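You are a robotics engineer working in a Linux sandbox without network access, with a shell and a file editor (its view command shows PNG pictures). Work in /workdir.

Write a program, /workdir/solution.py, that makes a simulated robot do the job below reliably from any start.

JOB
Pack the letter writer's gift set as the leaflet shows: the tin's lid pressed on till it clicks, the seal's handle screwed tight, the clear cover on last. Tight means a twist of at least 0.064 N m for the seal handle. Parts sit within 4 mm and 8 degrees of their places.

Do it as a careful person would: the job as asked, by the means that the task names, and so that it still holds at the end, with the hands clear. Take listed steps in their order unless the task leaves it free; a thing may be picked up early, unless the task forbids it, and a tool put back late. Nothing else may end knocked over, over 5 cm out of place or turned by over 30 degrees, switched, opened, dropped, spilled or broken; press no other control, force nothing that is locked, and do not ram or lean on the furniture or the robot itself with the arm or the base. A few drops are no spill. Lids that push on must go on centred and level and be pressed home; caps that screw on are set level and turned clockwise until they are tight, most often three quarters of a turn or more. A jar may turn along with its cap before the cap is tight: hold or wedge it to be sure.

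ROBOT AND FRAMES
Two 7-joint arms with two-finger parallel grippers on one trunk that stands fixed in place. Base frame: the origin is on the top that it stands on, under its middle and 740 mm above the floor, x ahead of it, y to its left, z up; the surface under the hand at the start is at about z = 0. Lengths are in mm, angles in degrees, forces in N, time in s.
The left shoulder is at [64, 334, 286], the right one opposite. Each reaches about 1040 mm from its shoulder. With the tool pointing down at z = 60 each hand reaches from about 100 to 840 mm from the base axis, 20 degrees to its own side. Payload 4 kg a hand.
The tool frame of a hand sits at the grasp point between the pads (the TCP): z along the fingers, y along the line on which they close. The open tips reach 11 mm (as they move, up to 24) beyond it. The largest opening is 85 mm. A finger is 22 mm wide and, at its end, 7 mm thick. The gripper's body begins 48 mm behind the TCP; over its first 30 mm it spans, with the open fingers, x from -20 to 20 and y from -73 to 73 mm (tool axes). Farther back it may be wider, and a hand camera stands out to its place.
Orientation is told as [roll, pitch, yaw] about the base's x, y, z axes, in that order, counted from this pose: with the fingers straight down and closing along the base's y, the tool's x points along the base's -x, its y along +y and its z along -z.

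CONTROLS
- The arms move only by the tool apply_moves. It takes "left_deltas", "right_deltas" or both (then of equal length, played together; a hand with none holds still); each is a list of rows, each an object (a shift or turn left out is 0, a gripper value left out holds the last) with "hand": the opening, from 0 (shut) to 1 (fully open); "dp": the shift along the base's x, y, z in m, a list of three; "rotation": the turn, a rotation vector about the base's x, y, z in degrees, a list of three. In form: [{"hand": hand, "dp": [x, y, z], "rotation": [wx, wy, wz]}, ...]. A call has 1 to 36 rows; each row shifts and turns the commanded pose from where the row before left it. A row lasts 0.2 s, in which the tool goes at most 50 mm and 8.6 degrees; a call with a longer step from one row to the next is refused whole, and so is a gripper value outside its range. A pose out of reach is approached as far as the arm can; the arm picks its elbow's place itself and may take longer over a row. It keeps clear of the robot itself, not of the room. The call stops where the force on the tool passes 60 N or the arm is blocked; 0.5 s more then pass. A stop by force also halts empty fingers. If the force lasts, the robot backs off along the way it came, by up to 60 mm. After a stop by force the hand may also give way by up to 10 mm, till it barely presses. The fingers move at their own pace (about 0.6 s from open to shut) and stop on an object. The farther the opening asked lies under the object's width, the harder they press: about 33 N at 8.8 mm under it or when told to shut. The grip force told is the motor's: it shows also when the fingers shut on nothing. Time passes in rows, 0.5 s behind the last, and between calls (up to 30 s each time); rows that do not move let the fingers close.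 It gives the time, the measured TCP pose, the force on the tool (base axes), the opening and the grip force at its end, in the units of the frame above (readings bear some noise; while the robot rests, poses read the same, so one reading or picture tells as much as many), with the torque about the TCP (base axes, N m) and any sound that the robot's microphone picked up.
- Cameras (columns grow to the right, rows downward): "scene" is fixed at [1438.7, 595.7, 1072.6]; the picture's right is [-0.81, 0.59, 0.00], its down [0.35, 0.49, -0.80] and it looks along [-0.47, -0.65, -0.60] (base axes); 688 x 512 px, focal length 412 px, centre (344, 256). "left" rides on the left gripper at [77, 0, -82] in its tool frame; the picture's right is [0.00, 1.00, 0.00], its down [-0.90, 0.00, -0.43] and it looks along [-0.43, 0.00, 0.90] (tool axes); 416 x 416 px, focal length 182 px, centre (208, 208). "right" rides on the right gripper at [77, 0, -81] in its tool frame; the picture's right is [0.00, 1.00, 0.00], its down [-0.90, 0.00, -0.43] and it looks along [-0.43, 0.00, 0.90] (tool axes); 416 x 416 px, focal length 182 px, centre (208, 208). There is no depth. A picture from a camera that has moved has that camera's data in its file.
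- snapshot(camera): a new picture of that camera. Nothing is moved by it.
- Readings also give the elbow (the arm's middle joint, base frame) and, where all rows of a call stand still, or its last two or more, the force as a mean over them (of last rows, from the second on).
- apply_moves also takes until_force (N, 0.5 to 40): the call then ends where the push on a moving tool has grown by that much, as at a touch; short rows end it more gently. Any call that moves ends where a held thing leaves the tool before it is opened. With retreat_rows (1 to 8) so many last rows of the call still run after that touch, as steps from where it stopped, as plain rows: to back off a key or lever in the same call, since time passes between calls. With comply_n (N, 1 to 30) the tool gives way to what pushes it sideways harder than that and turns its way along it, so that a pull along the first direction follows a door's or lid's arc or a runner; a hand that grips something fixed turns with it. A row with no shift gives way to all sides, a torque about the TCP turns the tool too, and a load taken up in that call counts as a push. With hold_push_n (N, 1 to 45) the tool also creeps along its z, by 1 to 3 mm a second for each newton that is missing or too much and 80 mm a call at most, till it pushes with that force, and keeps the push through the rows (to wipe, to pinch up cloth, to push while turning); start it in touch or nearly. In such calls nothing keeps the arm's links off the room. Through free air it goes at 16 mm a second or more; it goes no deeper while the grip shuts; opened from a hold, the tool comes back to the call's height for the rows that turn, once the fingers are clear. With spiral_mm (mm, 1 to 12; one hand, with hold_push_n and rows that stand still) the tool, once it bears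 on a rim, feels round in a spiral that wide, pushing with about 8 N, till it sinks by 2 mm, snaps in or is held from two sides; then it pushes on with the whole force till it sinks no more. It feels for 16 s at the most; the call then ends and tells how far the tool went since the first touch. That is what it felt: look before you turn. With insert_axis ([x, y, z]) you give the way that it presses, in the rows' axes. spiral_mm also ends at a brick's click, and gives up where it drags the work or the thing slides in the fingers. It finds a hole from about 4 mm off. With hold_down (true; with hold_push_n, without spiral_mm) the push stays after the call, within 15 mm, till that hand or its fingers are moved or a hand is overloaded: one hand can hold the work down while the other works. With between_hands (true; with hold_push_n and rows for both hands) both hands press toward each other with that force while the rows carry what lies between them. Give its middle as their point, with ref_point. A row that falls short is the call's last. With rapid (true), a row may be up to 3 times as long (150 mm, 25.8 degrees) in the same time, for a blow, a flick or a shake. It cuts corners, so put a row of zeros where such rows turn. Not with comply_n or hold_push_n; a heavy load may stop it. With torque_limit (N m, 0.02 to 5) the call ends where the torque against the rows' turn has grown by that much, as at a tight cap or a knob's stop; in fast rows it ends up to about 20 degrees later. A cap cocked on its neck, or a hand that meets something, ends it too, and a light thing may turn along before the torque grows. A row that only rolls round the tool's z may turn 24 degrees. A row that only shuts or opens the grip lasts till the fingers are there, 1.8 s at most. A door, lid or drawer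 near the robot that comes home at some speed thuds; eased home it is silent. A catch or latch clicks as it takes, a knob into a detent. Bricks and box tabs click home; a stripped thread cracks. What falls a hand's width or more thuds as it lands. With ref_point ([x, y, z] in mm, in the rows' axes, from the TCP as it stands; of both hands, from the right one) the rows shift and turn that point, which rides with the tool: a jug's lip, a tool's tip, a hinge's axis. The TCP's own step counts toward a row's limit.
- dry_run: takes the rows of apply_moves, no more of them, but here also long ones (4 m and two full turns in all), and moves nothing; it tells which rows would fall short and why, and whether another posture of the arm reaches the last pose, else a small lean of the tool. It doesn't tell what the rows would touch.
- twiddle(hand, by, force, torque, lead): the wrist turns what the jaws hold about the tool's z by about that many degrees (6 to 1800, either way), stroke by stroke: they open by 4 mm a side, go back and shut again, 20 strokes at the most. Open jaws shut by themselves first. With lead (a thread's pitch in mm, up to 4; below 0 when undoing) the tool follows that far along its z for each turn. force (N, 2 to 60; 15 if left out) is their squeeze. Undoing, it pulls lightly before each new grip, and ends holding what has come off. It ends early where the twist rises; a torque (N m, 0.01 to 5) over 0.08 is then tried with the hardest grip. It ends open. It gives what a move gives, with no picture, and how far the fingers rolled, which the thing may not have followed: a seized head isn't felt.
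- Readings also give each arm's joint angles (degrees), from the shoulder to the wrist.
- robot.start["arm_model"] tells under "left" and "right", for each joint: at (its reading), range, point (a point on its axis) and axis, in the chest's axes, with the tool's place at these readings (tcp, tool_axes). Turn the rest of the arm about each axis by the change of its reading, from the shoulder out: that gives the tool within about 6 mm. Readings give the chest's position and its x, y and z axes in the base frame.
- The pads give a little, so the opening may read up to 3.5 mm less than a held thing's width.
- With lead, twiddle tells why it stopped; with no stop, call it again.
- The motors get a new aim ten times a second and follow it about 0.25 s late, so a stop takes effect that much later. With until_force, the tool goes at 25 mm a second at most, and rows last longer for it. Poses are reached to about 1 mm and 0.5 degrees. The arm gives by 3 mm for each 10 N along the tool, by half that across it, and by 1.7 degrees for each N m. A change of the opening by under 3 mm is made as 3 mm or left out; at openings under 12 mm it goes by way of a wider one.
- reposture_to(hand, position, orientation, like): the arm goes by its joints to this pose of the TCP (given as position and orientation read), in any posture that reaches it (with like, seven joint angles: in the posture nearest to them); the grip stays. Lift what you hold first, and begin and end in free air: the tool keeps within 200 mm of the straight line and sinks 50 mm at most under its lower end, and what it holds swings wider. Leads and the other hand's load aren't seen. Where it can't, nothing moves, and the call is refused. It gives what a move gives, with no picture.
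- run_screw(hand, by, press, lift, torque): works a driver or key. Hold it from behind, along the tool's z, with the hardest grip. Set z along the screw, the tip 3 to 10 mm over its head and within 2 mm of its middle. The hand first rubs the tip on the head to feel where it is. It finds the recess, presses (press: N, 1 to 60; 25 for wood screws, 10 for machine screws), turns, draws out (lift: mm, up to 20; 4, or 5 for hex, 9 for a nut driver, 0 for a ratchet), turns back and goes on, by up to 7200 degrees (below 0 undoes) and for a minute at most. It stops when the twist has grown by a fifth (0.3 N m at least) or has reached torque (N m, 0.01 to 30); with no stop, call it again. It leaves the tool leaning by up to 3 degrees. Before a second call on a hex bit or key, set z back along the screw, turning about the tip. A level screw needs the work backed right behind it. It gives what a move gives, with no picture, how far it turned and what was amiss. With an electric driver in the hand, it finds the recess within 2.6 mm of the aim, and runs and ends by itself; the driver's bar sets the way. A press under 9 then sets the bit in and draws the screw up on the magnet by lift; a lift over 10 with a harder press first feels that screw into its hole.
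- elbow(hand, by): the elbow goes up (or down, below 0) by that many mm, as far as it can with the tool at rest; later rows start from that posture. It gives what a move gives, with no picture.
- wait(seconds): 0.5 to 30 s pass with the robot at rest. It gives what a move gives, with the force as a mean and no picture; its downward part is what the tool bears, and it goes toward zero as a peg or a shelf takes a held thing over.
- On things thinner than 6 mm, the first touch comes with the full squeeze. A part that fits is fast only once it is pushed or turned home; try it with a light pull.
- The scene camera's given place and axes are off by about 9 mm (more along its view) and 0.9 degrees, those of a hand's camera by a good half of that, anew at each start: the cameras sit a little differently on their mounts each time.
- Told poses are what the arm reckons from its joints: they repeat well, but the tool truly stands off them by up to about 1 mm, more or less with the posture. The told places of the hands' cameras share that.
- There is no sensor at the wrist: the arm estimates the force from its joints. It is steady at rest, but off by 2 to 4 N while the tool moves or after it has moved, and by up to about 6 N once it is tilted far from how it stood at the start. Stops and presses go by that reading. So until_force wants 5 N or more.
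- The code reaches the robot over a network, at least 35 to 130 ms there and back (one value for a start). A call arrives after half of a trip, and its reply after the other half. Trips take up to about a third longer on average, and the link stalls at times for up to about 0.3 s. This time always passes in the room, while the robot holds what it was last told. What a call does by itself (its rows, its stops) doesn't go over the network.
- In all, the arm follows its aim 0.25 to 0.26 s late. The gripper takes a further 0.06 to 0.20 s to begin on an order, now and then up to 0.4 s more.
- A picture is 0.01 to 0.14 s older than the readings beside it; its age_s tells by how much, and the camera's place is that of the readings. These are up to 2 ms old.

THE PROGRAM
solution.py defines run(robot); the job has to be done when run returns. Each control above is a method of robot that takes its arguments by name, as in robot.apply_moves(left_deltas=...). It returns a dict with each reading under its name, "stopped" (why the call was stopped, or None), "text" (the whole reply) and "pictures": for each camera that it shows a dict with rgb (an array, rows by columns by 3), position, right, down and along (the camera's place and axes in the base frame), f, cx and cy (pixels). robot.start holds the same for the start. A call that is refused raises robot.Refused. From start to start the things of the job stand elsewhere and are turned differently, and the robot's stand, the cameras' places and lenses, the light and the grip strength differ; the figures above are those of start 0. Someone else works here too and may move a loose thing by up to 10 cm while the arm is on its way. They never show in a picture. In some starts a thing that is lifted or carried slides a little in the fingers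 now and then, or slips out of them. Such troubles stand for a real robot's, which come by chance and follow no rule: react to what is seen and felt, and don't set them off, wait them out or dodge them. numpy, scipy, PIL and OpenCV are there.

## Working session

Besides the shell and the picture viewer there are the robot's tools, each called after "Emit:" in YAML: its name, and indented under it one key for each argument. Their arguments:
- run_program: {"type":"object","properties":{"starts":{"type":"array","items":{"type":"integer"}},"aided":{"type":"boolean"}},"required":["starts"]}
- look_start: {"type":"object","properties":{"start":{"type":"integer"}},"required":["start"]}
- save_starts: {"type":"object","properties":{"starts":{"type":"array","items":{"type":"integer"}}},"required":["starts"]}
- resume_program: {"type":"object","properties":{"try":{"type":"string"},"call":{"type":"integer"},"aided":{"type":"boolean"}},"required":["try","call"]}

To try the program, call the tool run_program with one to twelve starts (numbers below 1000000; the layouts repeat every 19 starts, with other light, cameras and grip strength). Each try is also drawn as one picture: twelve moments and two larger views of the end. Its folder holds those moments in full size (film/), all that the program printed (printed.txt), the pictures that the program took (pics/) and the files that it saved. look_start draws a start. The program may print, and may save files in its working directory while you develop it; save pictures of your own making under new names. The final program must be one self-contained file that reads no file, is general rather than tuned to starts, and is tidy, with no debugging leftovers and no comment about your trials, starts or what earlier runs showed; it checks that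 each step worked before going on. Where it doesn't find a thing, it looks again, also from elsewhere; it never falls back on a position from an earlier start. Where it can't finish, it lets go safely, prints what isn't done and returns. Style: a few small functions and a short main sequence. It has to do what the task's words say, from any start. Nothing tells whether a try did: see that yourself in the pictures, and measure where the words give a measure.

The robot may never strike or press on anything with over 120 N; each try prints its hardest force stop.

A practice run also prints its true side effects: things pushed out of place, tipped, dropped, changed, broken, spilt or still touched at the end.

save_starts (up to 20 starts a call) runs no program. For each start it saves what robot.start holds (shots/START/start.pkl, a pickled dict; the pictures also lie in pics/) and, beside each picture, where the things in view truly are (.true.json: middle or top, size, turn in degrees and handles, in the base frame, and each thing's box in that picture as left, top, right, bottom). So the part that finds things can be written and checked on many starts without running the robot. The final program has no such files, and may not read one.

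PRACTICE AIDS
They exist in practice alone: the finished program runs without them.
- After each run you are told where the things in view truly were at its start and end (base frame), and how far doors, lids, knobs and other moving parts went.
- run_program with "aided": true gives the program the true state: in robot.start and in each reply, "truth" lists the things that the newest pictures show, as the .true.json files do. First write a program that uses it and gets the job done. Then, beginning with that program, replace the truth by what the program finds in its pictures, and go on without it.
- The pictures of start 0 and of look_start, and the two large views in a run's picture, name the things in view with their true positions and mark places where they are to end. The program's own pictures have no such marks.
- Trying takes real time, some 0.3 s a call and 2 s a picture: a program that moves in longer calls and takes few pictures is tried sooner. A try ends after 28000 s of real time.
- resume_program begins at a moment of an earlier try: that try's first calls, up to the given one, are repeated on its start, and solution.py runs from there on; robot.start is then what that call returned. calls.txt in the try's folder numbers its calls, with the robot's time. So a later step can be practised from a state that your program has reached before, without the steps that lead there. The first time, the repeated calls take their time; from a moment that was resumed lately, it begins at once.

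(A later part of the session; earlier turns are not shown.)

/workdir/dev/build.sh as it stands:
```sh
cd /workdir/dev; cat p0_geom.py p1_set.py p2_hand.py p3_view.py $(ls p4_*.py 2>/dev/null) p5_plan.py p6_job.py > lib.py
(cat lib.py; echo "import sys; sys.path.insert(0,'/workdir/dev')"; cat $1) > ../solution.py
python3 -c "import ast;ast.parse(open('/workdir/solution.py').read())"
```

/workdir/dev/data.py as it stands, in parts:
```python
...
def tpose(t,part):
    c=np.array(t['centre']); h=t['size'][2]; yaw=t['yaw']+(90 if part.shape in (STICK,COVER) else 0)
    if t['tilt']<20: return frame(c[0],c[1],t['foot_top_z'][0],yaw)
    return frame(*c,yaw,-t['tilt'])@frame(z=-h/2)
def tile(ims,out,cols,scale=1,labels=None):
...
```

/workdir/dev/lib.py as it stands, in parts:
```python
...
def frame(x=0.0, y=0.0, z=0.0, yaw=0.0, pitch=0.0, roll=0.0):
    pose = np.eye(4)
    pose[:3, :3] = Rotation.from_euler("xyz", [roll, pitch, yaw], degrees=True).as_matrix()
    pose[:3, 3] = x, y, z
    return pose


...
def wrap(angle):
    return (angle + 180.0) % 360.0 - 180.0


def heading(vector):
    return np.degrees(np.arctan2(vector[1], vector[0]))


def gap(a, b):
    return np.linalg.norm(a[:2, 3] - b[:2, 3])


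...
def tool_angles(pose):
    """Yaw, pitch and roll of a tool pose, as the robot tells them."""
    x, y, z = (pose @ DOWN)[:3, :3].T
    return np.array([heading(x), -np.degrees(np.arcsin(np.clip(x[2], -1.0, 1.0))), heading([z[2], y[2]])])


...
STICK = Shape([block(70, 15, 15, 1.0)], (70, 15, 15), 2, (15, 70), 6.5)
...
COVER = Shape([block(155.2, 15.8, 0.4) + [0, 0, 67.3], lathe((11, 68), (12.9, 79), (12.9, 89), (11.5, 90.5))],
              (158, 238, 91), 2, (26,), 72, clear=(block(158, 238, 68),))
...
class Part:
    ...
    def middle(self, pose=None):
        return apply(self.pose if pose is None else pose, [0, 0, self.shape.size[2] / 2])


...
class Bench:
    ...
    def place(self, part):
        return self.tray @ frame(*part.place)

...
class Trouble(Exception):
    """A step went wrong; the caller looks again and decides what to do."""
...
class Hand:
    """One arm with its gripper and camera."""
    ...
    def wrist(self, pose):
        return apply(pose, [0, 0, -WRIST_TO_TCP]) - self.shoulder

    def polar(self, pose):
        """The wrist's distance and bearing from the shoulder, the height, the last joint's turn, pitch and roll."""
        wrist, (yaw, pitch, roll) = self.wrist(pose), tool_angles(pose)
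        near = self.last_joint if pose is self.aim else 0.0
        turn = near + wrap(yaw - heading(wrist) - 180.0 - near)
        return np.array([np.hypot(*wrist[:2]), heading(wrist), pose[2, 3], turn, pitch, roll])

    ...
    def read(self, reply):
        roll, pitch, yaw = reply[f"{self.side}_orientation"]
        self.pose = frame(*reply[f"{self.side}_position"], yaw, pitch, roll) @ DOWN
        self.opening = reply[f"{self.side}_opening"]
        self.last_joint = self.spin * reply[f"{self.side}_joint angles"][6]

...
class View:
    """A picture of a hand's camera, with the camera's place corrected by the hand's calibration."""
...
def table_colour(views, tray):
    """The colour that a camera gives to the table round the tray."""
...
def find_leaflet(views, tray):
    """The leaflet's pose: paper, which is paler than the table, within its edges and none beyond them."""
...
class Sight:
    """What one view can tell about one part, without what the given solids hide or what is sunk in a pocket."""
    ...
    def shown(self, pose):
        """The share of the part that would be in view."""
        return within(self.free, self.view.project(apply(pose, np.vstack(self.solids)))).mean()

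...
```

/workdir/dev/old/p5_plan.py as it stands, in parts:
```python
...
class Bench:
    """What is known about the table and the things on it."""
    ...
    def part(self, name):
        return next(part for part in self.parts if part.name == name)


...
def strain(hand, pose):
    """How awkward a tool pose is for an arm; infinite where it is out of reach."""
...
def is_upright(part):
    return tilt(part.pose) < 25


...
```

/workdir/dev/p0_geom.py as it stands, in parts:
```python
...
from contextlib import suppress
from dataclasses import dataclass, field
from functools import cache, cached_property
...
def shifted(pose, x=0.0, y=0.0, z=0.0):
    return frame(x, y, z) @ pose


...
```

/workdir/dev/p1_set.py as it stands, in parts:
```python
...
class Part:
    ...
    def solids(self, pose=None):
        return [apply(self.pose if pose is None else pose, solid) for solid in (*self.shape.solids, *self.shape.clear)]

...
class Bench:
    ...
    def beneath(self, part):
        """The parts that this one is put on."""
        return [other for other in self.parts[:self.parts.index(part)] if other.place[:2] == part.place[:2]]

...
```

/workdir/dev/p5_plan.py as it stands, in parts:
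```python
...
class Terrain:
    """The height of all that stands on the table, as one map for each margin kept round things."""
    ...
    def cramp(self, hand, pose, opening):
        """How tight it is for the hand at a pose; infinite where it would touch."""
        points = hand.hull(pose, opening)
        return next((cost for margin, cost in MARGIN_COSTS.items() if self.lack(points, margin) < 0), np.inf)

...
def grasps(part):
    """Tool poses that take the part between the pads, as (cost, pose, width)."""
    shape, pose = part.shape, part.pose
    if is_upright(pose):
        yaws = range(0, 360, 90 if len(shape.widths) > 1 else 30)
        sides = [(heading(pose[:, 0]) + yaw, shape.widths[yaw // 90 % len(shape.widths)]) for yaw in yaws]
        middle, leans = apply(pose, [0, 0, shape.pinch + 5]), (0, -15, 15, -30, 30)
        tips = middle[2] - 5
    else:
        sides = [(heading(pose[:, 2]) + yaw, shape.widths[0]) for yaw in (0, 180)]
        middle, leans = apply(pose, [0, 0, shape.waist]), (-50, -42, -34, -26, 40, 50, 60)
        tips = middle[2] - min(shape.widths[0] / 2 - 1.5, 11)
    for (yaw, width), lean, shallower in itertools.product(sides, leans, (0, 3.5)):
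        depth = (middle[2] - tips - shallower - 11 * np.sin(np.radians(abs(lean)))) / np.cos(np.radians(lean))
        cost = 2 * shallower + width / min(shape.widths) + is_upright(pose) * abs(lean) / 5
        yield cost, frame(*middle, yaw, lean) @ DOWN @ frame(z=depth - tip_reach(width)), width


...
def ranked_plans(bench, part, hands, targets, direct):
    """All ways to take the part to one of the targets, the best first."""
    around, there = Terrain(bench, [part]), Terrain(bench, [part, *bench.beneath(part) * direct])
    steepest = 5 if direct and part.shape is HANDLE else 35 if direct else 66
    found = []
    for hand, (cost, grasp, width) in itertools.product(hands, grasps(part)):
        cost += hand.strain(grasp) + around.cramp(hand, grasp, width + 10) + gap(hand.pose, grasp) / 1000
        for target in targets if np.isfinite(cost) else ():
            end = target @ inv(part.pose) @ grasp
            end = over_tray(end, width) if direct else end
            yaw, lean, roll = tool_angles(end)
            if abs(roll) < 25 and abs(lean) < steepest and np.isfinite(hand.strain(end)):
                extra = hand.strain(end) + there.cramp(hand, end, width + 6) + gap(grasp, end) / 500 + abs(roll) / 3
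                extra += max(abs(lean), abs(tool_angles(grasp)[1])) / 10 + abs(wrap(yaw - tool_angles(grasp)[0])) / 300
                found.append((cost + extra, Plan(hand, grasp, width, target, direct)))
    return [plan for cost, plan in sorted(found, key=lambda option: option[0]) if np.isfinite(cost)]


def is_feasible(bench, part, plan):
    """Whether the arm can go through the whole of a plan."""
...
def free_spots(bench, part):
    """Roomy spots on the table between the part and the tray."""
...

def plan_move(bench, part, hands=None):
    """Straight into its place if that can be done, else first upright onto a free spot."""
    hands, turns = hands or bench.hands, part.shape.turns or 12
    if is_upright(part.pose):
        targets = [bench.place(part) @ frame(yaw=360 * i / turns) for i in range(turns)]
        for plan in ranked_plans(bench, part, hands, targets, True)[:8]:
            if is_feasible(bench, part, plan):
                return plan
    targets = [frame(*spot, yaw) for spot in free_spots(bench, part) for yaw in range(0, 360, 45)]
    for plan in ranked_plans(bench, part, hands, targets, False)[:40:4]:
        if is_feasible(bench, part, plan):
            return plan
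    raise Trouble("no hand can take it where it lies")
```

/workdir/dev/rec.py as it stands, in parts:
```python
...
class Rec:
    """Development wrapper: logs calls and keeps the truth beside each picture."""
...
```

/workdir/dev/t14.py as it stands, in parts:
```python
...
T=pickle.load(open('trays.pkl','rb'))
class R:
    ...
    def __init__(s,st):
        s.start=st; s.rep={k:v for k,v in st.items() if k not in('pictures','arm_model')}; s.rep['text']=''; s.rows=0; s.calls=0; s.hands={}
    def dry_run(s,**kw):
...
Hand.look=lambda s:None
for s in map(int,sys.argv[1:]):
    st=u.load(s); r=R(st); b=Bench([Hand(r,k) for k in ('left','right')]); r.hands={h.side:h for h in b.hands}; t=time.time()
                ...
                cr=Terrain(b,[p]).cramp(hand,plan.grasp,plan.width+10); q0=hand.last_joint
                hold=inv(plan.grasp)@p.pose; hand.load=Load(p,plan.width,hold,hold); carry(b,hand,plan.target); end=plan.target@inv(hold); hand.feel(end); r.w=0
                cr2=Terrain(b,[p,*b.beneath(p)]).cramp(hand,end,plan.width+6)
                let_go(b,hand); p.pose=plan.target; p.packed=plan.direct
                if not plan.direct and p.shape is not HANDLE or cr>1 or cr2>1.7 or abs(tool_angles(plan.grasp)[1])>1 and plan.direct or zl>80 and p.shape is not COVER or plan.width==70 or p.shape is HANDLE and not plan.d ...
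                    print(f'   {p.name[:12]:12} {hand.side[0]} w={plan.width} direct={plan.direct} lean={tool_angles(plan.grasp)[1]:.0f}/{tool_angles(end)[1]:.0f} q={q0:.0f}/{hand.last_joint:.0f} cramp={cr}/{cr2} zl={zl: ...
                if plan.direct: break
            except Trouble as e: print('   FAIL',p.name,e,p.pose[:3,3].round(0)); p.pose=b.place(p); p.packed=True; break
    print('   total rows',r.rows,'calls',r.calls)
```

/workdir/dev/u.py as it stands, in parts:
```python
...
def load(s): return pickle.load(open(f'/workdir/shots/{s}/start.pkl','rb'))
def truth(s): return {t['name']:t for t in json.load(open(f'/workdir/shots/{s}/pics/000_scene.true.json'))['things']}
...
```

```bash
cd /workdir/dev; sed -i 's|cost = 2 \* shallower + width / min(shape.widths)|cost = 2 * (shallower + width / min(shape.widths))|' p5_plan.py; sh build.sh /dev/null; cat > t15.py <<'E'
exec(open('t14.py').read().split('for s in map')[0])
for s in map(int,sys.argv[1:]):
    st=u.load(s); r=R(st); b=Bench([Hand(r,k) for k in ('left','right')]); r.hands={h.side:h for h in b.hands}; t=time.time()
    h=b.hands[1]; v=View(st['pictures']['right'],h); b.tray=frame(T[s][0],T[s][1],0,T[s][3]); h.table_colour=table_colour([v],b.tray); b.leaflet=find_leaflet([v],b.tray)
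    tr={k.replace('small ',''):v for k,v in u.truth(s).items()}
    for p in b.parts: p.pose=tpose(tr[p.name],p)
    for p in b.parts[:10]: p.pose=b.place(p); p.packed=True
    p=b.parts[10]; print(s,tr[p.name],p.pose[:3,2])
    around=Terrain(b,[p])
    for cost,g,w in grasps(p):
        print(round(cost,1),tool_angles(g).round(0),g[:3,3].round(0),[(round(h.strain(g),1),around.cramp(h,g,w+10),round(np.linalg.norm(h.wrist(g))),round(h.polar(g)[3])) for h in b.hands])
    m=around.maps[1.5]; im=np.clip(m*2,0,255)[400:1200,400:1700]; im=np.dstack([im]*3); c=p.middle(); d=p.pose[:3,2]*20
    cv2.arrowedLine(im,(int(c[1]-d[1]+600),int(c[0]-d[0])),(int(c[1]+d[1]+600),int(c[0]+d[0])),(255,0,0),2); tile([im],f'a{s}.png',1,0.7)
E
python3 t15.py 7 14 | sed 's/np.float64//g'
```

```text
7 {'name': 'seal handle', 'centre': [677.0, -82.0, 12.0], 'size': [24.0, 24.0, 41.0], 'yaw': 121.0, 'tilt': 84, 'foot_top_z': [-2.0, 26.0], 'box': [399, 294, 408, 304]} [ 0.51221664 -0.85247165  0.10452846]
2.0 [-59. -50.   0.] [673. -75.  26.] [((4.2), inf, 534, 143), ((1.5), inf, 674, 78)]
9.0 [-59. -50.   0.] [671. -71.  30.] [((4.2), inf, 530, 143), ((1.5), inf, 675, 78)]
2.0 [-59. -42.   0.] [674. -77.  28.] [((4.5), 0.0, 558, 145), ((1.3), 0.0, 666, 81)]
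9.0 [-59. -42.   0.] [673. -75.  31.] [((4.4), 0.0, 555, 145), ((1.3), 0.0, 666, 80)]
2.0 [-59. -34.   0.] [676. -80.  29.] [((4.7), 0.0, 588, 147), ((1.2), 0.0, 660, 84)]
9.0 [-59. -34.   0.] [674. -78.  32.] [((4.7), 0.0, 586, 147), ((1.2), 0.0, 661, 84)]
2.0 [-59. -26.   0.] [677. -82.  29.] [((5.1), 0.0, 622, 149), ((1.3), 0.0, 658, 87)]
9.0 [-59. -26.   0.] [676. -81.  32.] [((5.1), 0.0, 621, 149), ((1.3), 0.0, 658, 87)]
2.0 [-59.  40.   0.] [ 688. -100.   28.] [(inf, inf, 945, 160), (inf, inf, 733, 116)]
9.0 [-59.  40.   0.] [ 689. -102.   31.] [(inf, inf, 948, 160), (inf, inf, 734, 117)]
2.0 [-59.  50.   0.] [ 689. -103.   26.] [(inf, inf, 986, 161), (inf, inf, 754, 119)]
9.0 [-59.  50.   0.] [ 692. -106.   30.] [(inf, inf, 990, 161), (inf, inf, 756, 119)]
2.0 [-59.  60.   0.] [ 691. -105.   24.] [(inf, inf, 1022, 162), (inf, inf, 777, 121)]
9.0 [-59.  60.   0.] [ 694. -111.   27.] [(inf, inf, 1028, 162), (inf, inf, 779, 122)]
2.0 [121. -50.   0.] [ 689. -103.   26.] [(inf, inf, 986, -19), (inf, inf, 754, -61)]
9.0 [121. -50.   0.] [ 692. -106.   30.] [(inf, inf, 990, -19), (inf, inf, 756, -61)]
2.0 [121. -42.   0.] [ 688. -100.   28.] [(inf, inf, 954, -19), (inf, inf, 737, -63)]
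9.0 [121. -42.   0.] [ 690. -103.   31.] [(inf, inf, 957, -19), (inf, inf, 738, -63)]
2.0 [121. -34.   0.] [687. -98.  29.] [(inf, inf, 919, -20), ((3.2), inf, 721, -66)]
9.0 [121. -34.   0.] [ 688. -100.   32.] [(inf, inf, 921, -20), ((3.2), inf, 722, -66)]
2.0 [121. -26.   0.] [685. -96.  29.] [(inf, inf, 882, -21), ((2.5), inf, 705, -69)]
9.0 [121. -26.   0.] [686. -97.  32.] [(inf, inf, 883, -21), ((2.5), inf, 706, -69)]
2.0 [121.  40.   0.] [675. -78.  28.] [((0.0), 0.0, 565, -34), ((1.8), 0.0, 664, -99)]
9.0 [121.  40.   0.] [673. -75.  31.] [((0.0), 0.0, 562, -34), ((1.8), 0.0, 665, -99)]
2.0 [121.  50.  -0.] [673. -75.  26.] [((0.0), 0.0, 534, -37), ((2.2), 0.0, 674, -102)]
9.0 [121.  50.  -0.] [671. -71.  30.] [((0.0), 0.0, 530, -37), ((2.2), 0.0, 675, -102)]
2.0 [121.  60.   0.] [671. -72.  24.] [((0.0), 0.0, 515, -39), ((2.8), 0.0, 688, -105)]
9.0 [121.  60.   0.] [668. -67.  27.] [((0.0), 0.0, 510, -39), ((2.9), 0.0, 689, -105)]
14 {'name': 'seal handle', 'centre': [398.0, -186.0, 12.0], 'size': [24.0, 24.0, 41.0], 'yaw': 36.0, 'tilt': 84, 'foot_top_z': [-2.0, 26.0], 'box': [451, 286, 458, 296]} [-0.80458511 -0.5845653   0.10452846]
2.0 [-144.  -50.    0.] [ 405. -181.   26.] [((0.9), inf, 655, 71), ((4.0), inf, 612, 8)]
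9.0 [-144.  -50.    0.] [ 408. -179.   30.] [((1.0), inf, 657, 70), ((4.0), inf, 616, 8)]
2.0 [-144.  -42.    0.] [ 402. -183.   28.] [((0.7), inf, 643, 73), ((2.3), inf, 577, 8)]
9.0 [-144.  -42.    0.] [ 405. -181.   31.] [((0.7), inf, 644, 73), ((2.3), inf, 580, 8)]
2.0 [-144.  -34.    0.] [ 400. -184.   29.] [((0.6), 5.0, 633, 77), ((1.1), 5.0, 540, 9)]
9.0 [-144.  -34.    0.] [ 402. -183.   32.] [((0.6), 1.6, 634, 76), ((1.1), 1.6, 542, 9)]
2.0 [-144.  -26.    0.] [ 398. -186.   29.] [((0.5), inf, 625, 80), ((0.4), inf, 501, 9)]
9.0 [-144.  -26.    0.] [ 399. -185.   32.] [((0.5), 0.4, 626, 80), ((0.4), 0.4, 503, 9)]
2.0 [-144.   40.    0.] [ 381. -198.   28.] [((2.5), inf, 665, 112), (inf, inf, 162, 31)]
9.0 [-144.   40.    0.] [ 379. -200.   31.] [((2.5), inf, 666, 112), (inf, inf, 159, 31)]
2.0 [-144.   50.    0.] [ 379. -200.   26.] [((3.3), inf, 684, 115), (inf, inf, 141, 40)]
9.0 [-144.   50.    0.] [ 375. -203.   30.] [((3.4), inf, 686, 116), (inf, inf, 136, 42)]
2.0 [-144.   60.    0.] [ 376. -202.   24.] [((4.5), inf, 705, 118), (inf, inf, 149, 53)]
9.0 [-144.   60.    0.] [ 371. -206.   27.] [((4.6), inf, 707, 118), (inf, inf, 144, 55)]
2.0 [ 36. -50.   0.] [ 379. -200.   26.] [((1.8), inf, 684, -65), (inf, inf, 141, -140)]
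9.0 [ 36. -50.   0.] [ 375. -203.   30.] [((1.8), inf, 686, -64), (inf, inf, 136, -138)]
2.0 [ 36. -42.  -0.] [ 381. -199.   28.] [((1.2), inf, 669, -67), (inf, inf, 156, -148)]
9.0 [ 36. -42.  -0.] [ 378. -200.   31.] [((1.3), inf, 670, -67), (inf, inf, 153, -147)]
2.0 [ 36. -34.   0.] [ 383. -197.   29.] [((0.9), inf, 655, -70), (inf, inf, 186, -154)]
9.0 [ 36. -34.   0.] [ 381. -198.   32.] [((0.9), inf, 656, -70), (inf, inf, 184, -153)]
2.0 [ 36. -26.   0.] [ 385. -195.   29.] [((0.7), inf, 643, -74), (inf, inf, 223, -158)]
9.0 [ 36. -26.   0.] [ 384. -196.   32.] [((0.7), inf, 643, -73), (inf, inf, 222, -158)]
2.0 [36. 40.  0.] [ 402. -183.   28.] [((1.6), 0.4, 641, -106), (inf, 0.4, 568, -172)]
9.0 [36. 40.  0.] [ 404. -181.   31.] [((1.6), 0.0, 641, -106), (inf, 0.0, 571, -172)]
2.0 [36. 50.  0.] [ 405. -181.   26.] [((2.1), 0.4, 655, -109), (inf, 0.4, 612, -172)]
9.0 [36. 50.  0.] [ 408. -179.   30.] [((2.1), 0.0, 657, -110), (inf, 0.0, 616, -172)]
2.0 [36. 60.  0.] [ 407. -179.   24.] [((2.8), inf, 673, -112), (inf, inf, 652, -173)]
9.0 [36. 60.  0.] [ 412. -176.   27.] [((2.9), 0.4, 675, -113), (inf, 0.4, 657, -173)]
```

```bash
cd /workdir/dev; python3 - <<'E'
from data import *
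ims=[np.array(Image.open(f'/workdir/pics/a{s}.png')) for s in (7,14)]
tile(ims,'a.png',2,0.9)
E
```

```text
(no output)
```

View /workdir/pics/a.png

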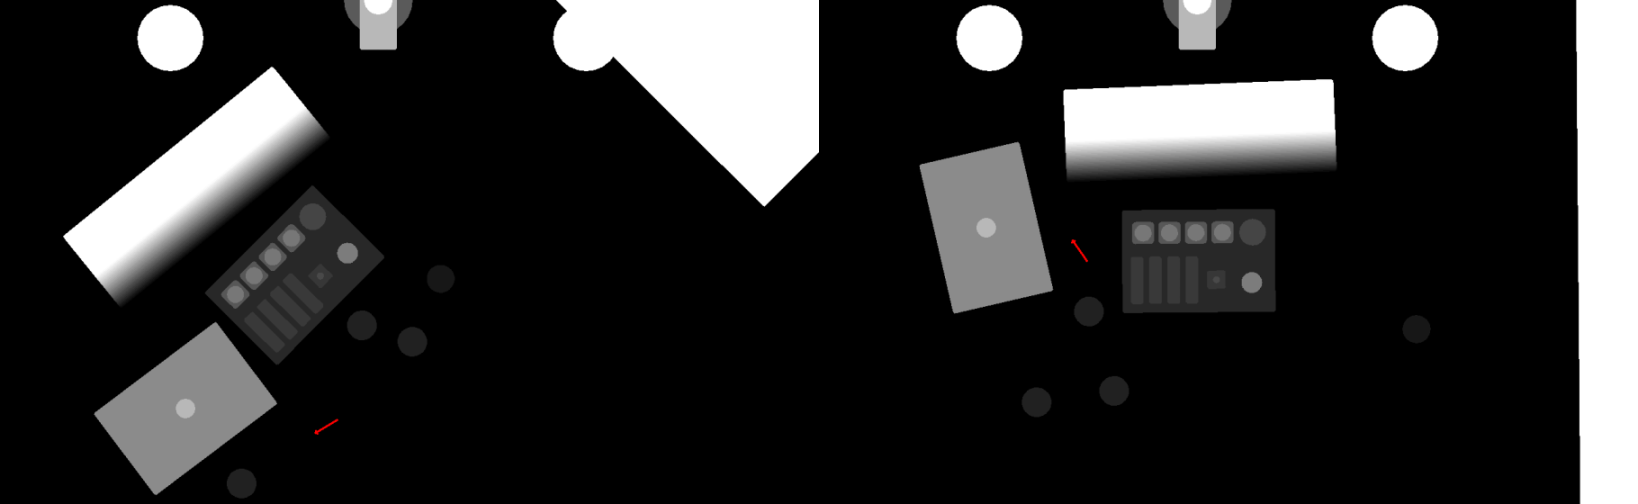

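```bash
cd /workdir/dev; python3 - <<'E'
import re
s=open('p5_plan.py').read()
i=s.index('def plan_move')
s=s[:i]+'''def options(bench, part, hands, stage):
    """A choice of plans that bring the part into its place (stage 0), or to a free spot, upright (1) or as it lies (2)."""
    if stage == 0:
        turns = part.shape.turns or 12
        return ranked_plans(bench, part, hands, [bench.place(part) @ frame(yaw=360 * i / turns) for i in range(turns)], True)[:8]
    attitude = np.eye(4)
    if stage == 2:
        attitude = shifted(part.pose, *-part.middle()[:2], -np.vstack(part.solids())[:, 2].min())
    targets = [frame(*spot, yaw) @ attitude for spot in free_spots(bench, part) for yaw in range(0, 360, 45)]
    return ranked_plans(bench, part, hands, targets, False)[:60:4]


def plan_move(bench, part, hands=None):
    """The most useful move that the arm can make and that leads on to the next."""
    for stage in (0, 1) if is_upright(part.pose) else (1, 2):
        for plan in options(bench, part, hands or bench.hands, stage):
            leads_on = stage == 0 or options(bench, replace(part, pose=plan.target), bench.hands, stage - 1)
            if leads_on and is_feasible(bench, part, plan):
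                return plan
    raise Trouble("no hand can take it where it lies")
'''
s=s.replace("(-50, -42, -34, -26, 40, 50, 60)","(-50, -42, -34, -26, -12, 0, 12, 26, 40, 50, 60)")
open('p5_plan.py','w').write(s)
s=open('p0_geom.py').read().replace("from dataclasses import dataclass, field","from dataclasses import dataclass, field, replace"); open('p0_geom.py','w').write(s)
s=open('p1_set.py').read().replace("return [other for other in self.parts[:self.parts.index(part)] if other.place[:2] == part.place[:2]]","return [other for other in self.parts if other.place[:2] == part.place[:2] and other.place < part.place]"); open('p1_set.py','w').write(s)
E
sh build.sh /dev/null; sed -i 's/end=plan.target@inv(hold);/end=plan.target@inv(hold); end=over_tray(end,plan.width) if plan.direct else end;/; s/or cr2>1.7/or cr2>5.1/; s/or zl>80 and/or zl>120 and/' t14.py
(python3 t14.py 0 1 2 3 4 5 6 7 8 9 > /tmp/a.txt 2>&1 &  python3 t14.py 10 11 12 13 14 15 16 17 18 > /tmp/b.txt 2>&1; wait); cat /tmp/a.txt /tmp/b.txt | grep -v total | sed 's/\[(1.*\] //'
```

```text
0 5 187 1.3
   seal handle  l w=24 direct=False lean=40/-44 q=31/79 cramp=0.4/0.0 zl=75 rows=58 t=0.5/1.2
1 5 171 1.3
   seal handle  l w=24 direct=False lean=-34/50 q=67/55 cramp=0.0/0.0 zl=75 rows=50 t=0.3/0.8
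2 5 142 1.2
   seal handle  l w=24 direct=False lean=-42/42 q=93/49 cramp=0.0/0.0 zl=75 rows=54 t=0.6/1.4
3 5 177 1.4
   seal handle  l w=24 direct=False lean=-26/58 q=41/56 cramp=0.0/0.4 zl=75 rows=63 t=0.7/1.6
4 5 145 1.4
   green ink bo r w=30 direct=True lean=-30/-30 q=-50/90 cramp=5.0/0.0 zl=75 rows=75 t=0.2/0.6
   orange ink b r w=30 direct=True lean=-15/-15 q=-32/-65 cramp=0.0/0.0 zl=75 rows=102 t=0.3/0.7
   seal handle  l w=24 direct=False lean=-26/58 q=28/-92 cramp=0.0/0.0 zl=75 rows=67 t=0.6/1.4
5 5 187 1.4
   green ink bo l w=30 direct=True lean=-15/-15 q=4/-34 cramp=0.0/0.0 zl=165 rows=87 t=0.2/0.6
   seal handle  r w=24 direct=False lean=-34/50 q=-59/-36 cramp=0.0/0.0 zl=75 rows=65 t=0.4/1.0
6 5 142 1.3
   green ink bo r w=30 direct=True lean=-15/-15 q=-69/-55 cramp=0.0/0.0 zl=75 rows=78 t=0.2/0.6
   seal handle  l w=24 direct=False lean=-42/42 q=87/52 cramp=0.4/0.0 zl=75 rows=52 t=0.5/1.1
   teal tape ro r w=42 direct=True lean=15/15 q=-12/-30 cramp=0.0/0.4 zl=75 rows=85 t=0.3/0.8
7 5 142 1.3
   red wax stic r w=70 direct=True lean=-0/-0 q=-87/-63 cramp=0.0/0.0 zl=75 rows=57 t=0.2/0.5
   white wax st r w=15 direct=True lean=15/15 q=83/22 cramp=0.0/5.0 zl=75 rows=65 t=0.1/0.5
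   seal handle  r w=24 direct=False lean=-0/0 q=-80/-86 cramp=0.0/0.0 zl=75 rows=43 t=1.0/2.1
   seal handle  r w=24 direct=False lean=40/-44 q=113/86 cramp=0.0/0.0 zl=75 rows=55 t=0.4/1.0
   FAIL teal tape roll the right hand has no way there [ 767. -217.    0.]
8 5 188 1.3
   white wax st l w=15 direct=True lean=-0/-0 q=18/41 cramp=1.6/5.0 zl=75 rows=56 t=0.2/0.5
   seal handle  l w=24 direct=False lean=-42/42 q=-71/-42 cramp=0.0/0.0 zl=75 rows=49 t=0.7/1.4
9 5 141 1.3
   orange ink b l w=30 direct=True lean=-15/-15 q=49/10 cramp=0.4/0.0 zl=75 rows=102 t=0.2/0.5
   seal handle  r w=24 direct=False lean=-34/50 q=86/-82 cramp=0.0/0.0 zl=75 rows=104 t=0.6/1.3
   yellow tape  r w=42 direct=True lean=15/15 q=11/-31 cramp=0.0/0.4 zl=75 rows=61 t=0.3/0.7
10 5 171 1.3
   seal handle  l w=24 direct=False lean=-34/50 q=30/101 cramp=0.0/0.0 zl=75 rows=56 t=0.5/1.2
11 5 142 1.3
   blue ink bot r w=30 direct=True lean=-0/-0 q=-25/30 cramp=1.6/0.0 zl=75 rows=69 t=0.2/0.5
   seal handle  r w=24 direct=False lean=40/-44 q=81/84 cramp=0.0/0.0 zl=75 rows=69 t=0.5/1.1
   teal tape ro r w=42 direct=True lean=15/15 q=12/-29 cramp=0.0/0.4 zl=115 rows=72 t=0.2/0.7
12 5 167 1.2
   seal handle  l w=24 direct=False lean=-26/58 q=-94/-104 cramp=1.6/0.0 zl=75 rows=42 t=0.6/1.4
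13 5 170 1.4
   seal handle  l w=24 direct=False lean=-42/42 q=19/100 cramp=0.0/0.0 zl=75 rows=61 t=0.5/1.2
14 5 170 1.4
   seal handle  l w=24 direct=False lean=40/40 q=-106/-31 cramp=0.4/0.0 zl=75 rows=49 t=0.8/1.7
   seal handle  r w=24 direct=False lean=-34/50 q=-70/-50 cramp=0.0/0.0 zl=75 rows=67 t=0.5/1.1
15 5 172 1.4
   purple wax s l w=70 direct=True lean=-0/-0 q=49/-46 cramp=0.0/0.4 zl=75 rows=43 t=0.2/0.5
   seal handle  l w=24 direct=False lean=40/-44 q=40/80 cramp=0.0/0.0 zl=75 rows=68 t=0.6/1.3
16 5 145 1.4
   gold wax sti r w=15 direct=True lean=-15/-15 q=-83/21 cramp=0.0/5.0 zl=75 rows=76 t=0.2/0.5
   seal handle  r w=24 direct=False lean=40/-44 q=-26/-70 cramp=0.0/0.0 zl=75 rows=48 t=0.7/1.4
17 5 168 1.3
   white wax st l w=15 direct=True lean=-15/-15 q=-19/36 cramp=0.0/5.0 zl=165 rows=77 t=0.2/0.5
   seal handle  r w=24 direct=False lean=-42/42 q=-102/-49 cramp=0.4/0.0 zl=75 rows=73 t=0.6/1.3
18 5 183 1.3
   seal handle  l w=24 direct=False lean=40/-44 q=-46/-56 cramp=0.0/0.0 zl=75 rows=44 t=0.5/1.1
```

```bash
cd /workdir/dev; sed -i "s/except Trouble as e: print('   FAIL'/except Trouble as e:\n                import traceback; traceback.print_exc(limit=2); print('   FAIL'/" t14.py; sed -i "s/p.pose=b.place(p); p.packed=True; break/print(plan.hand.side,tool_angles(plan.grasp),plan.grasp[:3,3],np.linalg.norm(plan.hand.wrist(plan.grasp)),plan.hand.polar(plan.hand.aim),plan.hand.polar(plan.grasp)); p.pose=b.place(p); p.packed=True; break/" t14.py; python3 t14.py 7 2>&1 | tail -12
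```

```text
    ~~~~~~^^^^^^^^^^^^^^^^^^^^^^^^^^^^^^^^^^^^^^^^^^^^^^^^^^^
lib.Trouble: the right hand has no way there
7 [(170, -92), (200, -45), (110, 34), (170, 81)] [(170, 76), (200, 26), (110, -36), (170, -77)] 5 142 1.3
   red wax stic r w=70 direct=True lean=-0/-0 q=-87/-63 cramp=0.0/0.0 zl=75 rows=57 t=0.2/0.5
   white wax st r w=15 direct=True lean=15/15 q=83/22 cramp=0.0/5.0 zl=75 rows=65 t=0.1/0.5
   seal handle  r w=24 direct=False lean=-0/0 q=-80/-86 cramp=0.0/0.0 zl=75 rows=43 t=1.1/2.2
   seal handle  r w=24 direct=False lean=40/-44 q=113/86 cramp=0.0/0.0 zl=75 rows=55 t=0.4/1.0
   FAIL teal tape roll the right hand has no way there [ 767. -217.    0.]
right [-159.   -0.    0.] [ 767.        -217.          25.4237175] 717.6498623124337 [6.40789555e+02 7.66070629e+00 1.22540000e+02 1.33391130e+01
 5.40036365e-03 5.64888461e-03] [715.9734632    9.08079453  25.4237175   11.91920547  -0.
   0.        ]
   total rows 1140 calls 158
```

```bash
cd /workdir/dev; python3 - <<'E'
s=open('p5_plan.py').read()
s=s.replace("cost += hand.strain(grasp) + around.cramp(hand, grasp, width + 10) + gap(hand.pose, grasp) / 1000","cost += max(hand.strain(grasp), hand.strain(shifted(grasp, z=100))) + gap(hand.pose, grasp) / 1000\n        cost += around.cramp(hand, grasp, width + 10)")
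open('p5_plan.py','w').write(s)
E
cat > main.py <<'E'

import rec as _rec, traceback as _tb, time as _time
_log=_rec.log; _R={}
def _err(part,pose=None):
    t=_R['r'].truth.get(part.name); pose=part.pose if pose is None else pose
    if t is None or pose is None: return None
    d=part.middle(pose)-np.array(t['centre']); sh=part.shape; a=0
    if t['tilt']<20 and sh.turns: a=wrap((heading(pose[:,0])-t['yaw']-(90 if sh in (STICK,COVER) else 0))*sh.turns)/sh.turns
    return np.r_[d,a].round(1).tolist(), t['tilt']
def _wrap(name,after=None,tag=None):
    f=globals()[name]
    def g(*a,**k):
        r=_R['r']; old=r.tag
        if tag: r.tag=tag
        try: out=f(*a,**k)
        finally: r.tag=old
        if after: after(out,*a,**k)
        return out
    globals()[name]=g
_wrap('calibrate',lambda o,b,h:_log('CAL',h.side,h.mount.round(2),b.tray[:2,3].round(2),round(heading(b.tray[:,0]),2),0),'cal')
_wrap('search',lambda o,b,ps:_log('SEARCH',*[f'\n     {p.name} {_err(p)}' for p in ps]),'survey')
_wrap('fit_tray',lambda o,*a,**k:_log('   tray',o[0][:2,3].round(1),round(heading(o[0][:,0]),2),'share',round(o[2],2)))
_wrap('plan_move',lambda o,b,p,*a:_log('PLAN',p.name,o.hand.side,'w',o.width,'direct',o.direct,tool_angles(o.grasp).round(0),o.grasp[:3,3].round(1)))
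_wrap('look_closely',lambda o,b,p,pl:_log('   close',p.name,_err(p)),'close')
_wrap('sighted',lambda o,b,h,p:_log('   sighted',_err(p,o)),'sighted')
_wrap('pick',lambda o,b,p,pl:_log('   hold',pl.hand.load.hold[:3,3].round(1),'pictured',pl.hand.load.pictured[:3,3].round(1)))
_wrap('follow_slide',lambda o,h,v:_log('   slide',round((h.pose@h.load.hold)[2,3]-o[2,3],1),_err(h.load.part,o)))
_wrap('insert',None,'above')
_wrap('sits_in_place',lambda o,b,h,p:_log('   SITS',p.name,o,_err(p)),'placed')
_like=Sight.likeness
def _likeness(s,pose,spill=1.5):
    out=_like(s,pose,spill)
    if _R['r'].tag in('sighted','placed'): _log('   like',round(out,2),'shown',round(s.shown(pose),2))
    return out
Sight.likeness=_likeness
_feel=Hand.feel
def _f(s,pose):
    out=_feel(s,pose); _log('   felt',(s.pose-pose)[:3,3].round(1)); return out
Hand.feel=_f
_print=print
def print(*a): _print(*a); _log('PRINT',*a)
_run=run
def run(robot):
    _R['r']=_rec.Rec(robot)
    try: _run(_R['r'])
    except Exception: _log(_tb.format_exc()); raise
E
sh build.sh main.py; python3 t14.py 7 2>&1 | tail -8
```

```text
7 [(170, -92), (200, -45), (110, 34), (170, 81)] [(170, 76), (200, 26), (110, -36), (170, -77)] 5 142 1.3
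   red wax stic r w=70 direct=True lean=-0/-0 q=-87/-63 cramp=0.0/0.0 zl=75 rows=57 t=0.2/0.5
   white wax st r w=15 direct=True lean=15/15 q=83/22 cramp=0.0/5.0 zl=75 rows=65 t=0.1/0.5
   seal handle  r w=24 direct=False lean=-0/0 q=-80/-86 cramp=0.0/0.0 zl=75 rows=43 t=1.0/2.0
   seal handle  r w=24 direct=False lean=40/-44 q=113/86 cramp=0.0/0.0 zl=75 rows=55 t=0.4/1.0
   teal tape ro r w=42 direct=True lean=15/15 q=14/-30 cramp=0.4/0.4 zl=115 rows=85 t=0.3/0.6
   total rows 1193 calls 165
```

Emit:
run_program:
  starts: [0,7,15]
  aided: true

```text
start 0: the program ran to its end; ended at 655 s after 514 calls; force stops 0; side effects: none; picture: runs/010_start0/film.png
truly, at the start (base frame, mm): small blue ink bottle middle [633.0, 68.0, 23.0], turned -15.0 degrees; small green ink bottle middle [354.0, 390.0, 23.0], turned 98.0 degrees; small black ink bottle middle [422.0, 408.0, 23.0], turned -40.0 degrees; small orange ink bottle middle [554.0, 182.0, 23.0], turned -139.0 degrees; red wax stick middle [332.0, 170.0, 8.0], turned -54.0 degrees; gold wax stick middle [302.0, 320.0, 8.0], turned 145.0 degrees; purple wax stick middle [621.0, 262.0, 8.0], turned 76.0 degrees; white wax stick middle [411.0, 315.0, 8.0], turned 179.0 degrees; teal tape roll middle [637.0, -156.0, 8.0], turned 34.0 degrees; pink tape roll middle [648.0, -18.0, 8.0], turned 13.0 degrees; yellow tape roll middle [640.0, -367.0, 8.0], turned -36.0 degrees; nib tin middle [408.0, 197.0, 11.0], turned 114.0 degrees; seal die middle [552.0, 236.0, 12.0], turned 58.0 degrees; clear cover middle [485.0, -276.0, 46.0], turned 77.0 degrees; tin lid middle [533.0, 375.0, 5.0], turned -115.0 degrees; seal handle middle [548.0, -12.0, 12.0], turned -15.0 degrees
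truly, at the end (base frame, mm): small blue ink bottle middle [373.0, -82.0, 35.0], turned -3.0 degrees; small green ink bottle middle [375.0, -39.0, 35.0], turned -3.0 degrees; small black ink bottle middle [376.0, 2.0, 35.0], turned -93.0 degrees; small orange ink bottle middle [379.0, 44.0, 35.0], turned 177.0 degrees; red wax stick middle [447.0, -95.0, 20.0], turned -93.0 degrees; gold wax stick middle [448.0, -67.0, 20.0], turned 88.0 degrees; purple wax stick middle [450.0, -37.0, 20.0], turned 87.0 degrees; white wax stick middle [451.0, -9.0, 20.0], turned -93.0 degrees; teal tape roll middle [461.0, 87.0, 28.0], turned 29.0 degrees; yellow tape roll middle [461.0, 86.0, 58.0], turned -32.0 degrees; nib tin middle [382.0, 92.0, 23.0], turned 80.0 degrees; seal die middle [453.0, 31.0, 24.0], turned -6.0 degrees; clear cover middle [422.0, 5.0, 54.0], turned 87.0 degrees; tin lid middle [382.0, 92.0, 33.0], turned -175.0 degrees; seal handle middle [453.0, 31.0, 49.0], turned 87.0 degrees; purple sample pad middle [200.0, 579.0, 18.0], turned -90.0 degrees
blue ink bottle: it does not go in
tin lid: the tray is not where it was
The gift set is packed.

start 7: the program ran to its end; ended at 524 s after 384 calls; force stops 0; side effects: none; picture: runs/010_start7/film.png
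truly, at the start (base frame, mm): small blue ink bottle middle [273.0, 87.0, 23.0], turned -47.0 degrees; small green ink bottle middle [342.0, 71.0, 23.0], turned -162.0 degrees; small black ink bottle middle [278.0, -59.0, 23.0], turned -137.0 degrees; small orange ink bottle middle [301.0, 18.0, 23.0], turned -18.0 degrees; red wax stick middle [132.0, 0.0, 8.0], turned -9.0 degrees; gold wax stick middle [243.0, 136.0, 8.0], turned -70.0 degrees; purple wax stick middle [313.0, 271.0, 8.0], turned -74.0 degrees; white wax stick middle [112.0, 215.0, 8.0], turned 69.0 degrees; teal tape roll middle [767.0, -217.0, 8.0], turned -99.0 degrees; pink tape roll middle [542.0, 54.0, 8.0], turned -102.0 degrees; yellow tape roll middle [516.0, -26.0, 8.0], turned -11.0 degrees; nib tin middle [164.0, 99.0, 11.0], turned 160.0 degrees; seal die middle [470.0, 18.0, 12.0], turned 135.0 degrees; clear cover middle [648.0, -306.0, 46.0], turned 127.0 degrees; tin lid middle [442.0, 99.0, 5.0], turned 83.0 degrees; seal handle middle [677.0, -82.0, 12.0], turned 121.0 degrees
truly, at the end (base frame, mm): small blue ink bottle middle [463.0, -223.0, 35.0], turned -48.0 degrees; small green ink bottle middle [434.0, -192.0, 35.0], turned 132.0 degrees; small black ink bottle middle [405.0, -160.0, 35.0], turned -138.0 degrees; small orange ink bottle middle [378.0, -130.0, 35.0], turned -48.0 degrees; red wax stick middle [525.0, -180.0, 20.0], turned -48.0 degrees; gold wax stick middle [505.0, -158.0, 20.0], turned -48.0 degrees; purple wax stick middle [486.0, -138.0, 20.0], turned -48.0 degrees; white wax stick middle [466.0, -116.0, 20.0], turned -48.0 degrees; teal tape roll middle [407.0, -41.0, 28.0], turned -118.0 degrees; pink tape roll middle [406.0, -40.0, 43.0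], turned -94.0 degrees; yellow tape roll middle [407.0, -41.0, 58.0], turned 1.0 degrees; nib tin middle [159.0, 55.0, 11.0], turned 123.0 degrees; seal die middle [440.0, -87.0, 24.0], turned 131.0 degrees; clear cover middle [648.0, -306.0, 46.0], turned 127.0 degrees; tin lid middle [442.0, 99.0, 5.0], turned 83.0 degrees; seal handle middle [440.0, -87.0, 49.0], turned 176.0 degrees
nib tin: no hand can take it where it lies
nib tin: no hand can take it where it lies
nib tin: no hand can take it where it lies
nib tin: no hand can take it where it lies
nib tin: no hand can take it where it lies
nib tin: no hand can take it where it lies
nib tin: no hand can take it where it lies
teal tape roll: the tray is not where it was
teal tape roll: the right hand did not get there (it fell short)
teal tape roll: the right hand did not get there (it fell short)
nib tin: no hand can take it where it lies
nib tin: no hand can take it where it lies
nib tin: no hand can take it where it lies
nib tin: no hand can take it where it lies
nib tin: no hand can take it where it lies
nib tin: no hand can take it where it lies
nib tin: no hand can take it where it lies
Not packed: nib tin, tin lid, clear cover

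start 15: the program ran to its end; ended at 512 s after 341 calls; force stops 0; side effects: none; picture: runs/010_start15/film.png
truly, at the start (base frame, mm): small blue ink bottle middle [596.0, 223.0, 23.0], turned 32.0 degrees; small green ink bottle middle [473.0, 182.0, 23.0], turned 53.0 degrees; small black ink bottle middle [423.0, 239.0, 23.0], turned 7.0 degrees; small orange ink bottle middle [176.0, 307.0, 23.0], turned 171.0 degrees; red wax stick middle [473.0, 296.0, 8.0], turned -6.0 degrees; gold wax stick middle [609.0, 291.0, 8.0], turned -135.0 degrees; purple wax stick middle [287.0, 74.0, 8.0], turned -179.0 degrees; white wax stick middle [436.0, 400.0, 8.0], turned 51.0 degrees; teal tape roll middle [552.0, -353.0, 8.0], turned -79.0 degrees; pink tape roll middle [610.0, -153.0, 8.0], turned -15.0 degrees; yellow tape roll middle [595.0, -271.0, 8.0], turned 29.0 degrees; nib tin middle [575.0, -20.0, 11.0], turned -33.0 degrees; seal die middle [548.0, -139.0, 12.0], turned 98.0 degrees; clear cover middle [389.0, -311.0, 46.0], turned -110.0 degrees; tin lid middle [606.0, 66.0, 5.0], turned 58.0 degrees; seal handle middle [581.0, 138.0, 12.0], turned 5.0 degrees
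truly, at the end (base frame, mm): small blue ink bottle middle [373.0, -84.0, 35.0], turned -2.0 degrees; small green ink bottle middle [374.0, -42.0, 35.0], turned -2.0 degrees; small black ink bottle middle [375.0, 0.0, 35.0], turned -2.0 degrees; small orange ink bottle middle [377.0, 42.0, 35.0], turned -92.0 degrees; red wax stick middle [447.0, -97.0, 20.0], turned -92.0 degrees; gold wax stick middle [449.0, -67.0, 20.0], turned -92.0 degrees; purple wax stick middle [449.0, -38.0, 20.0], turned 88.0 degrees; white wax stick middle [450.0, -9.0, 20.0], turned 88.0 degrees; teal tape roll middle [457.0, 86.0, 28.0], turned -78.0 degrees; pink tape roll middle [458.0, 86.0, 43.0], turned -24.0 degrees; yellow tape roll middle [458.0, 86.0, 58.0], turned 11.0 degrees; nib tin middle [581.0, 17.0, 11.0], turned -55.0 degrees; seal die middle [451.0, 29.0, 24.0], turned 176.0 degrees; clear cover middle [389.0, -311.0, 46.0], turned -110.0 degrees; tin lid middle [606.0, 66.0, 5.0], turned 58.0 degrees; seal handle middle [451.0, 29.0, 49.0], turned 79.0 degrees
nib tin: no hand can take it where it lies
nib tin: no hand can take it where it lies
nib tin: no hand can take it where it lies
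nib tin: no hand can take it where it lies
nib tin: no hand can take it where it lies
nib tin: no hand can take it where it lies
nib tin: no hand can take it where it lies
yellow tape roll: it slipped out of the fingers
nib tin: no hand can take it where it lies
nib tin: no hand can take it where it lies
nib tin: no hand can take it where it lies
nib tin: no hand can take it where it lies
nib tin: no hand can take it where it lies
nib tin: no hand can take it where it lies
nib tin: no hand can take it where it lies
Not packed: nib tin, tin lid, clear cover
```

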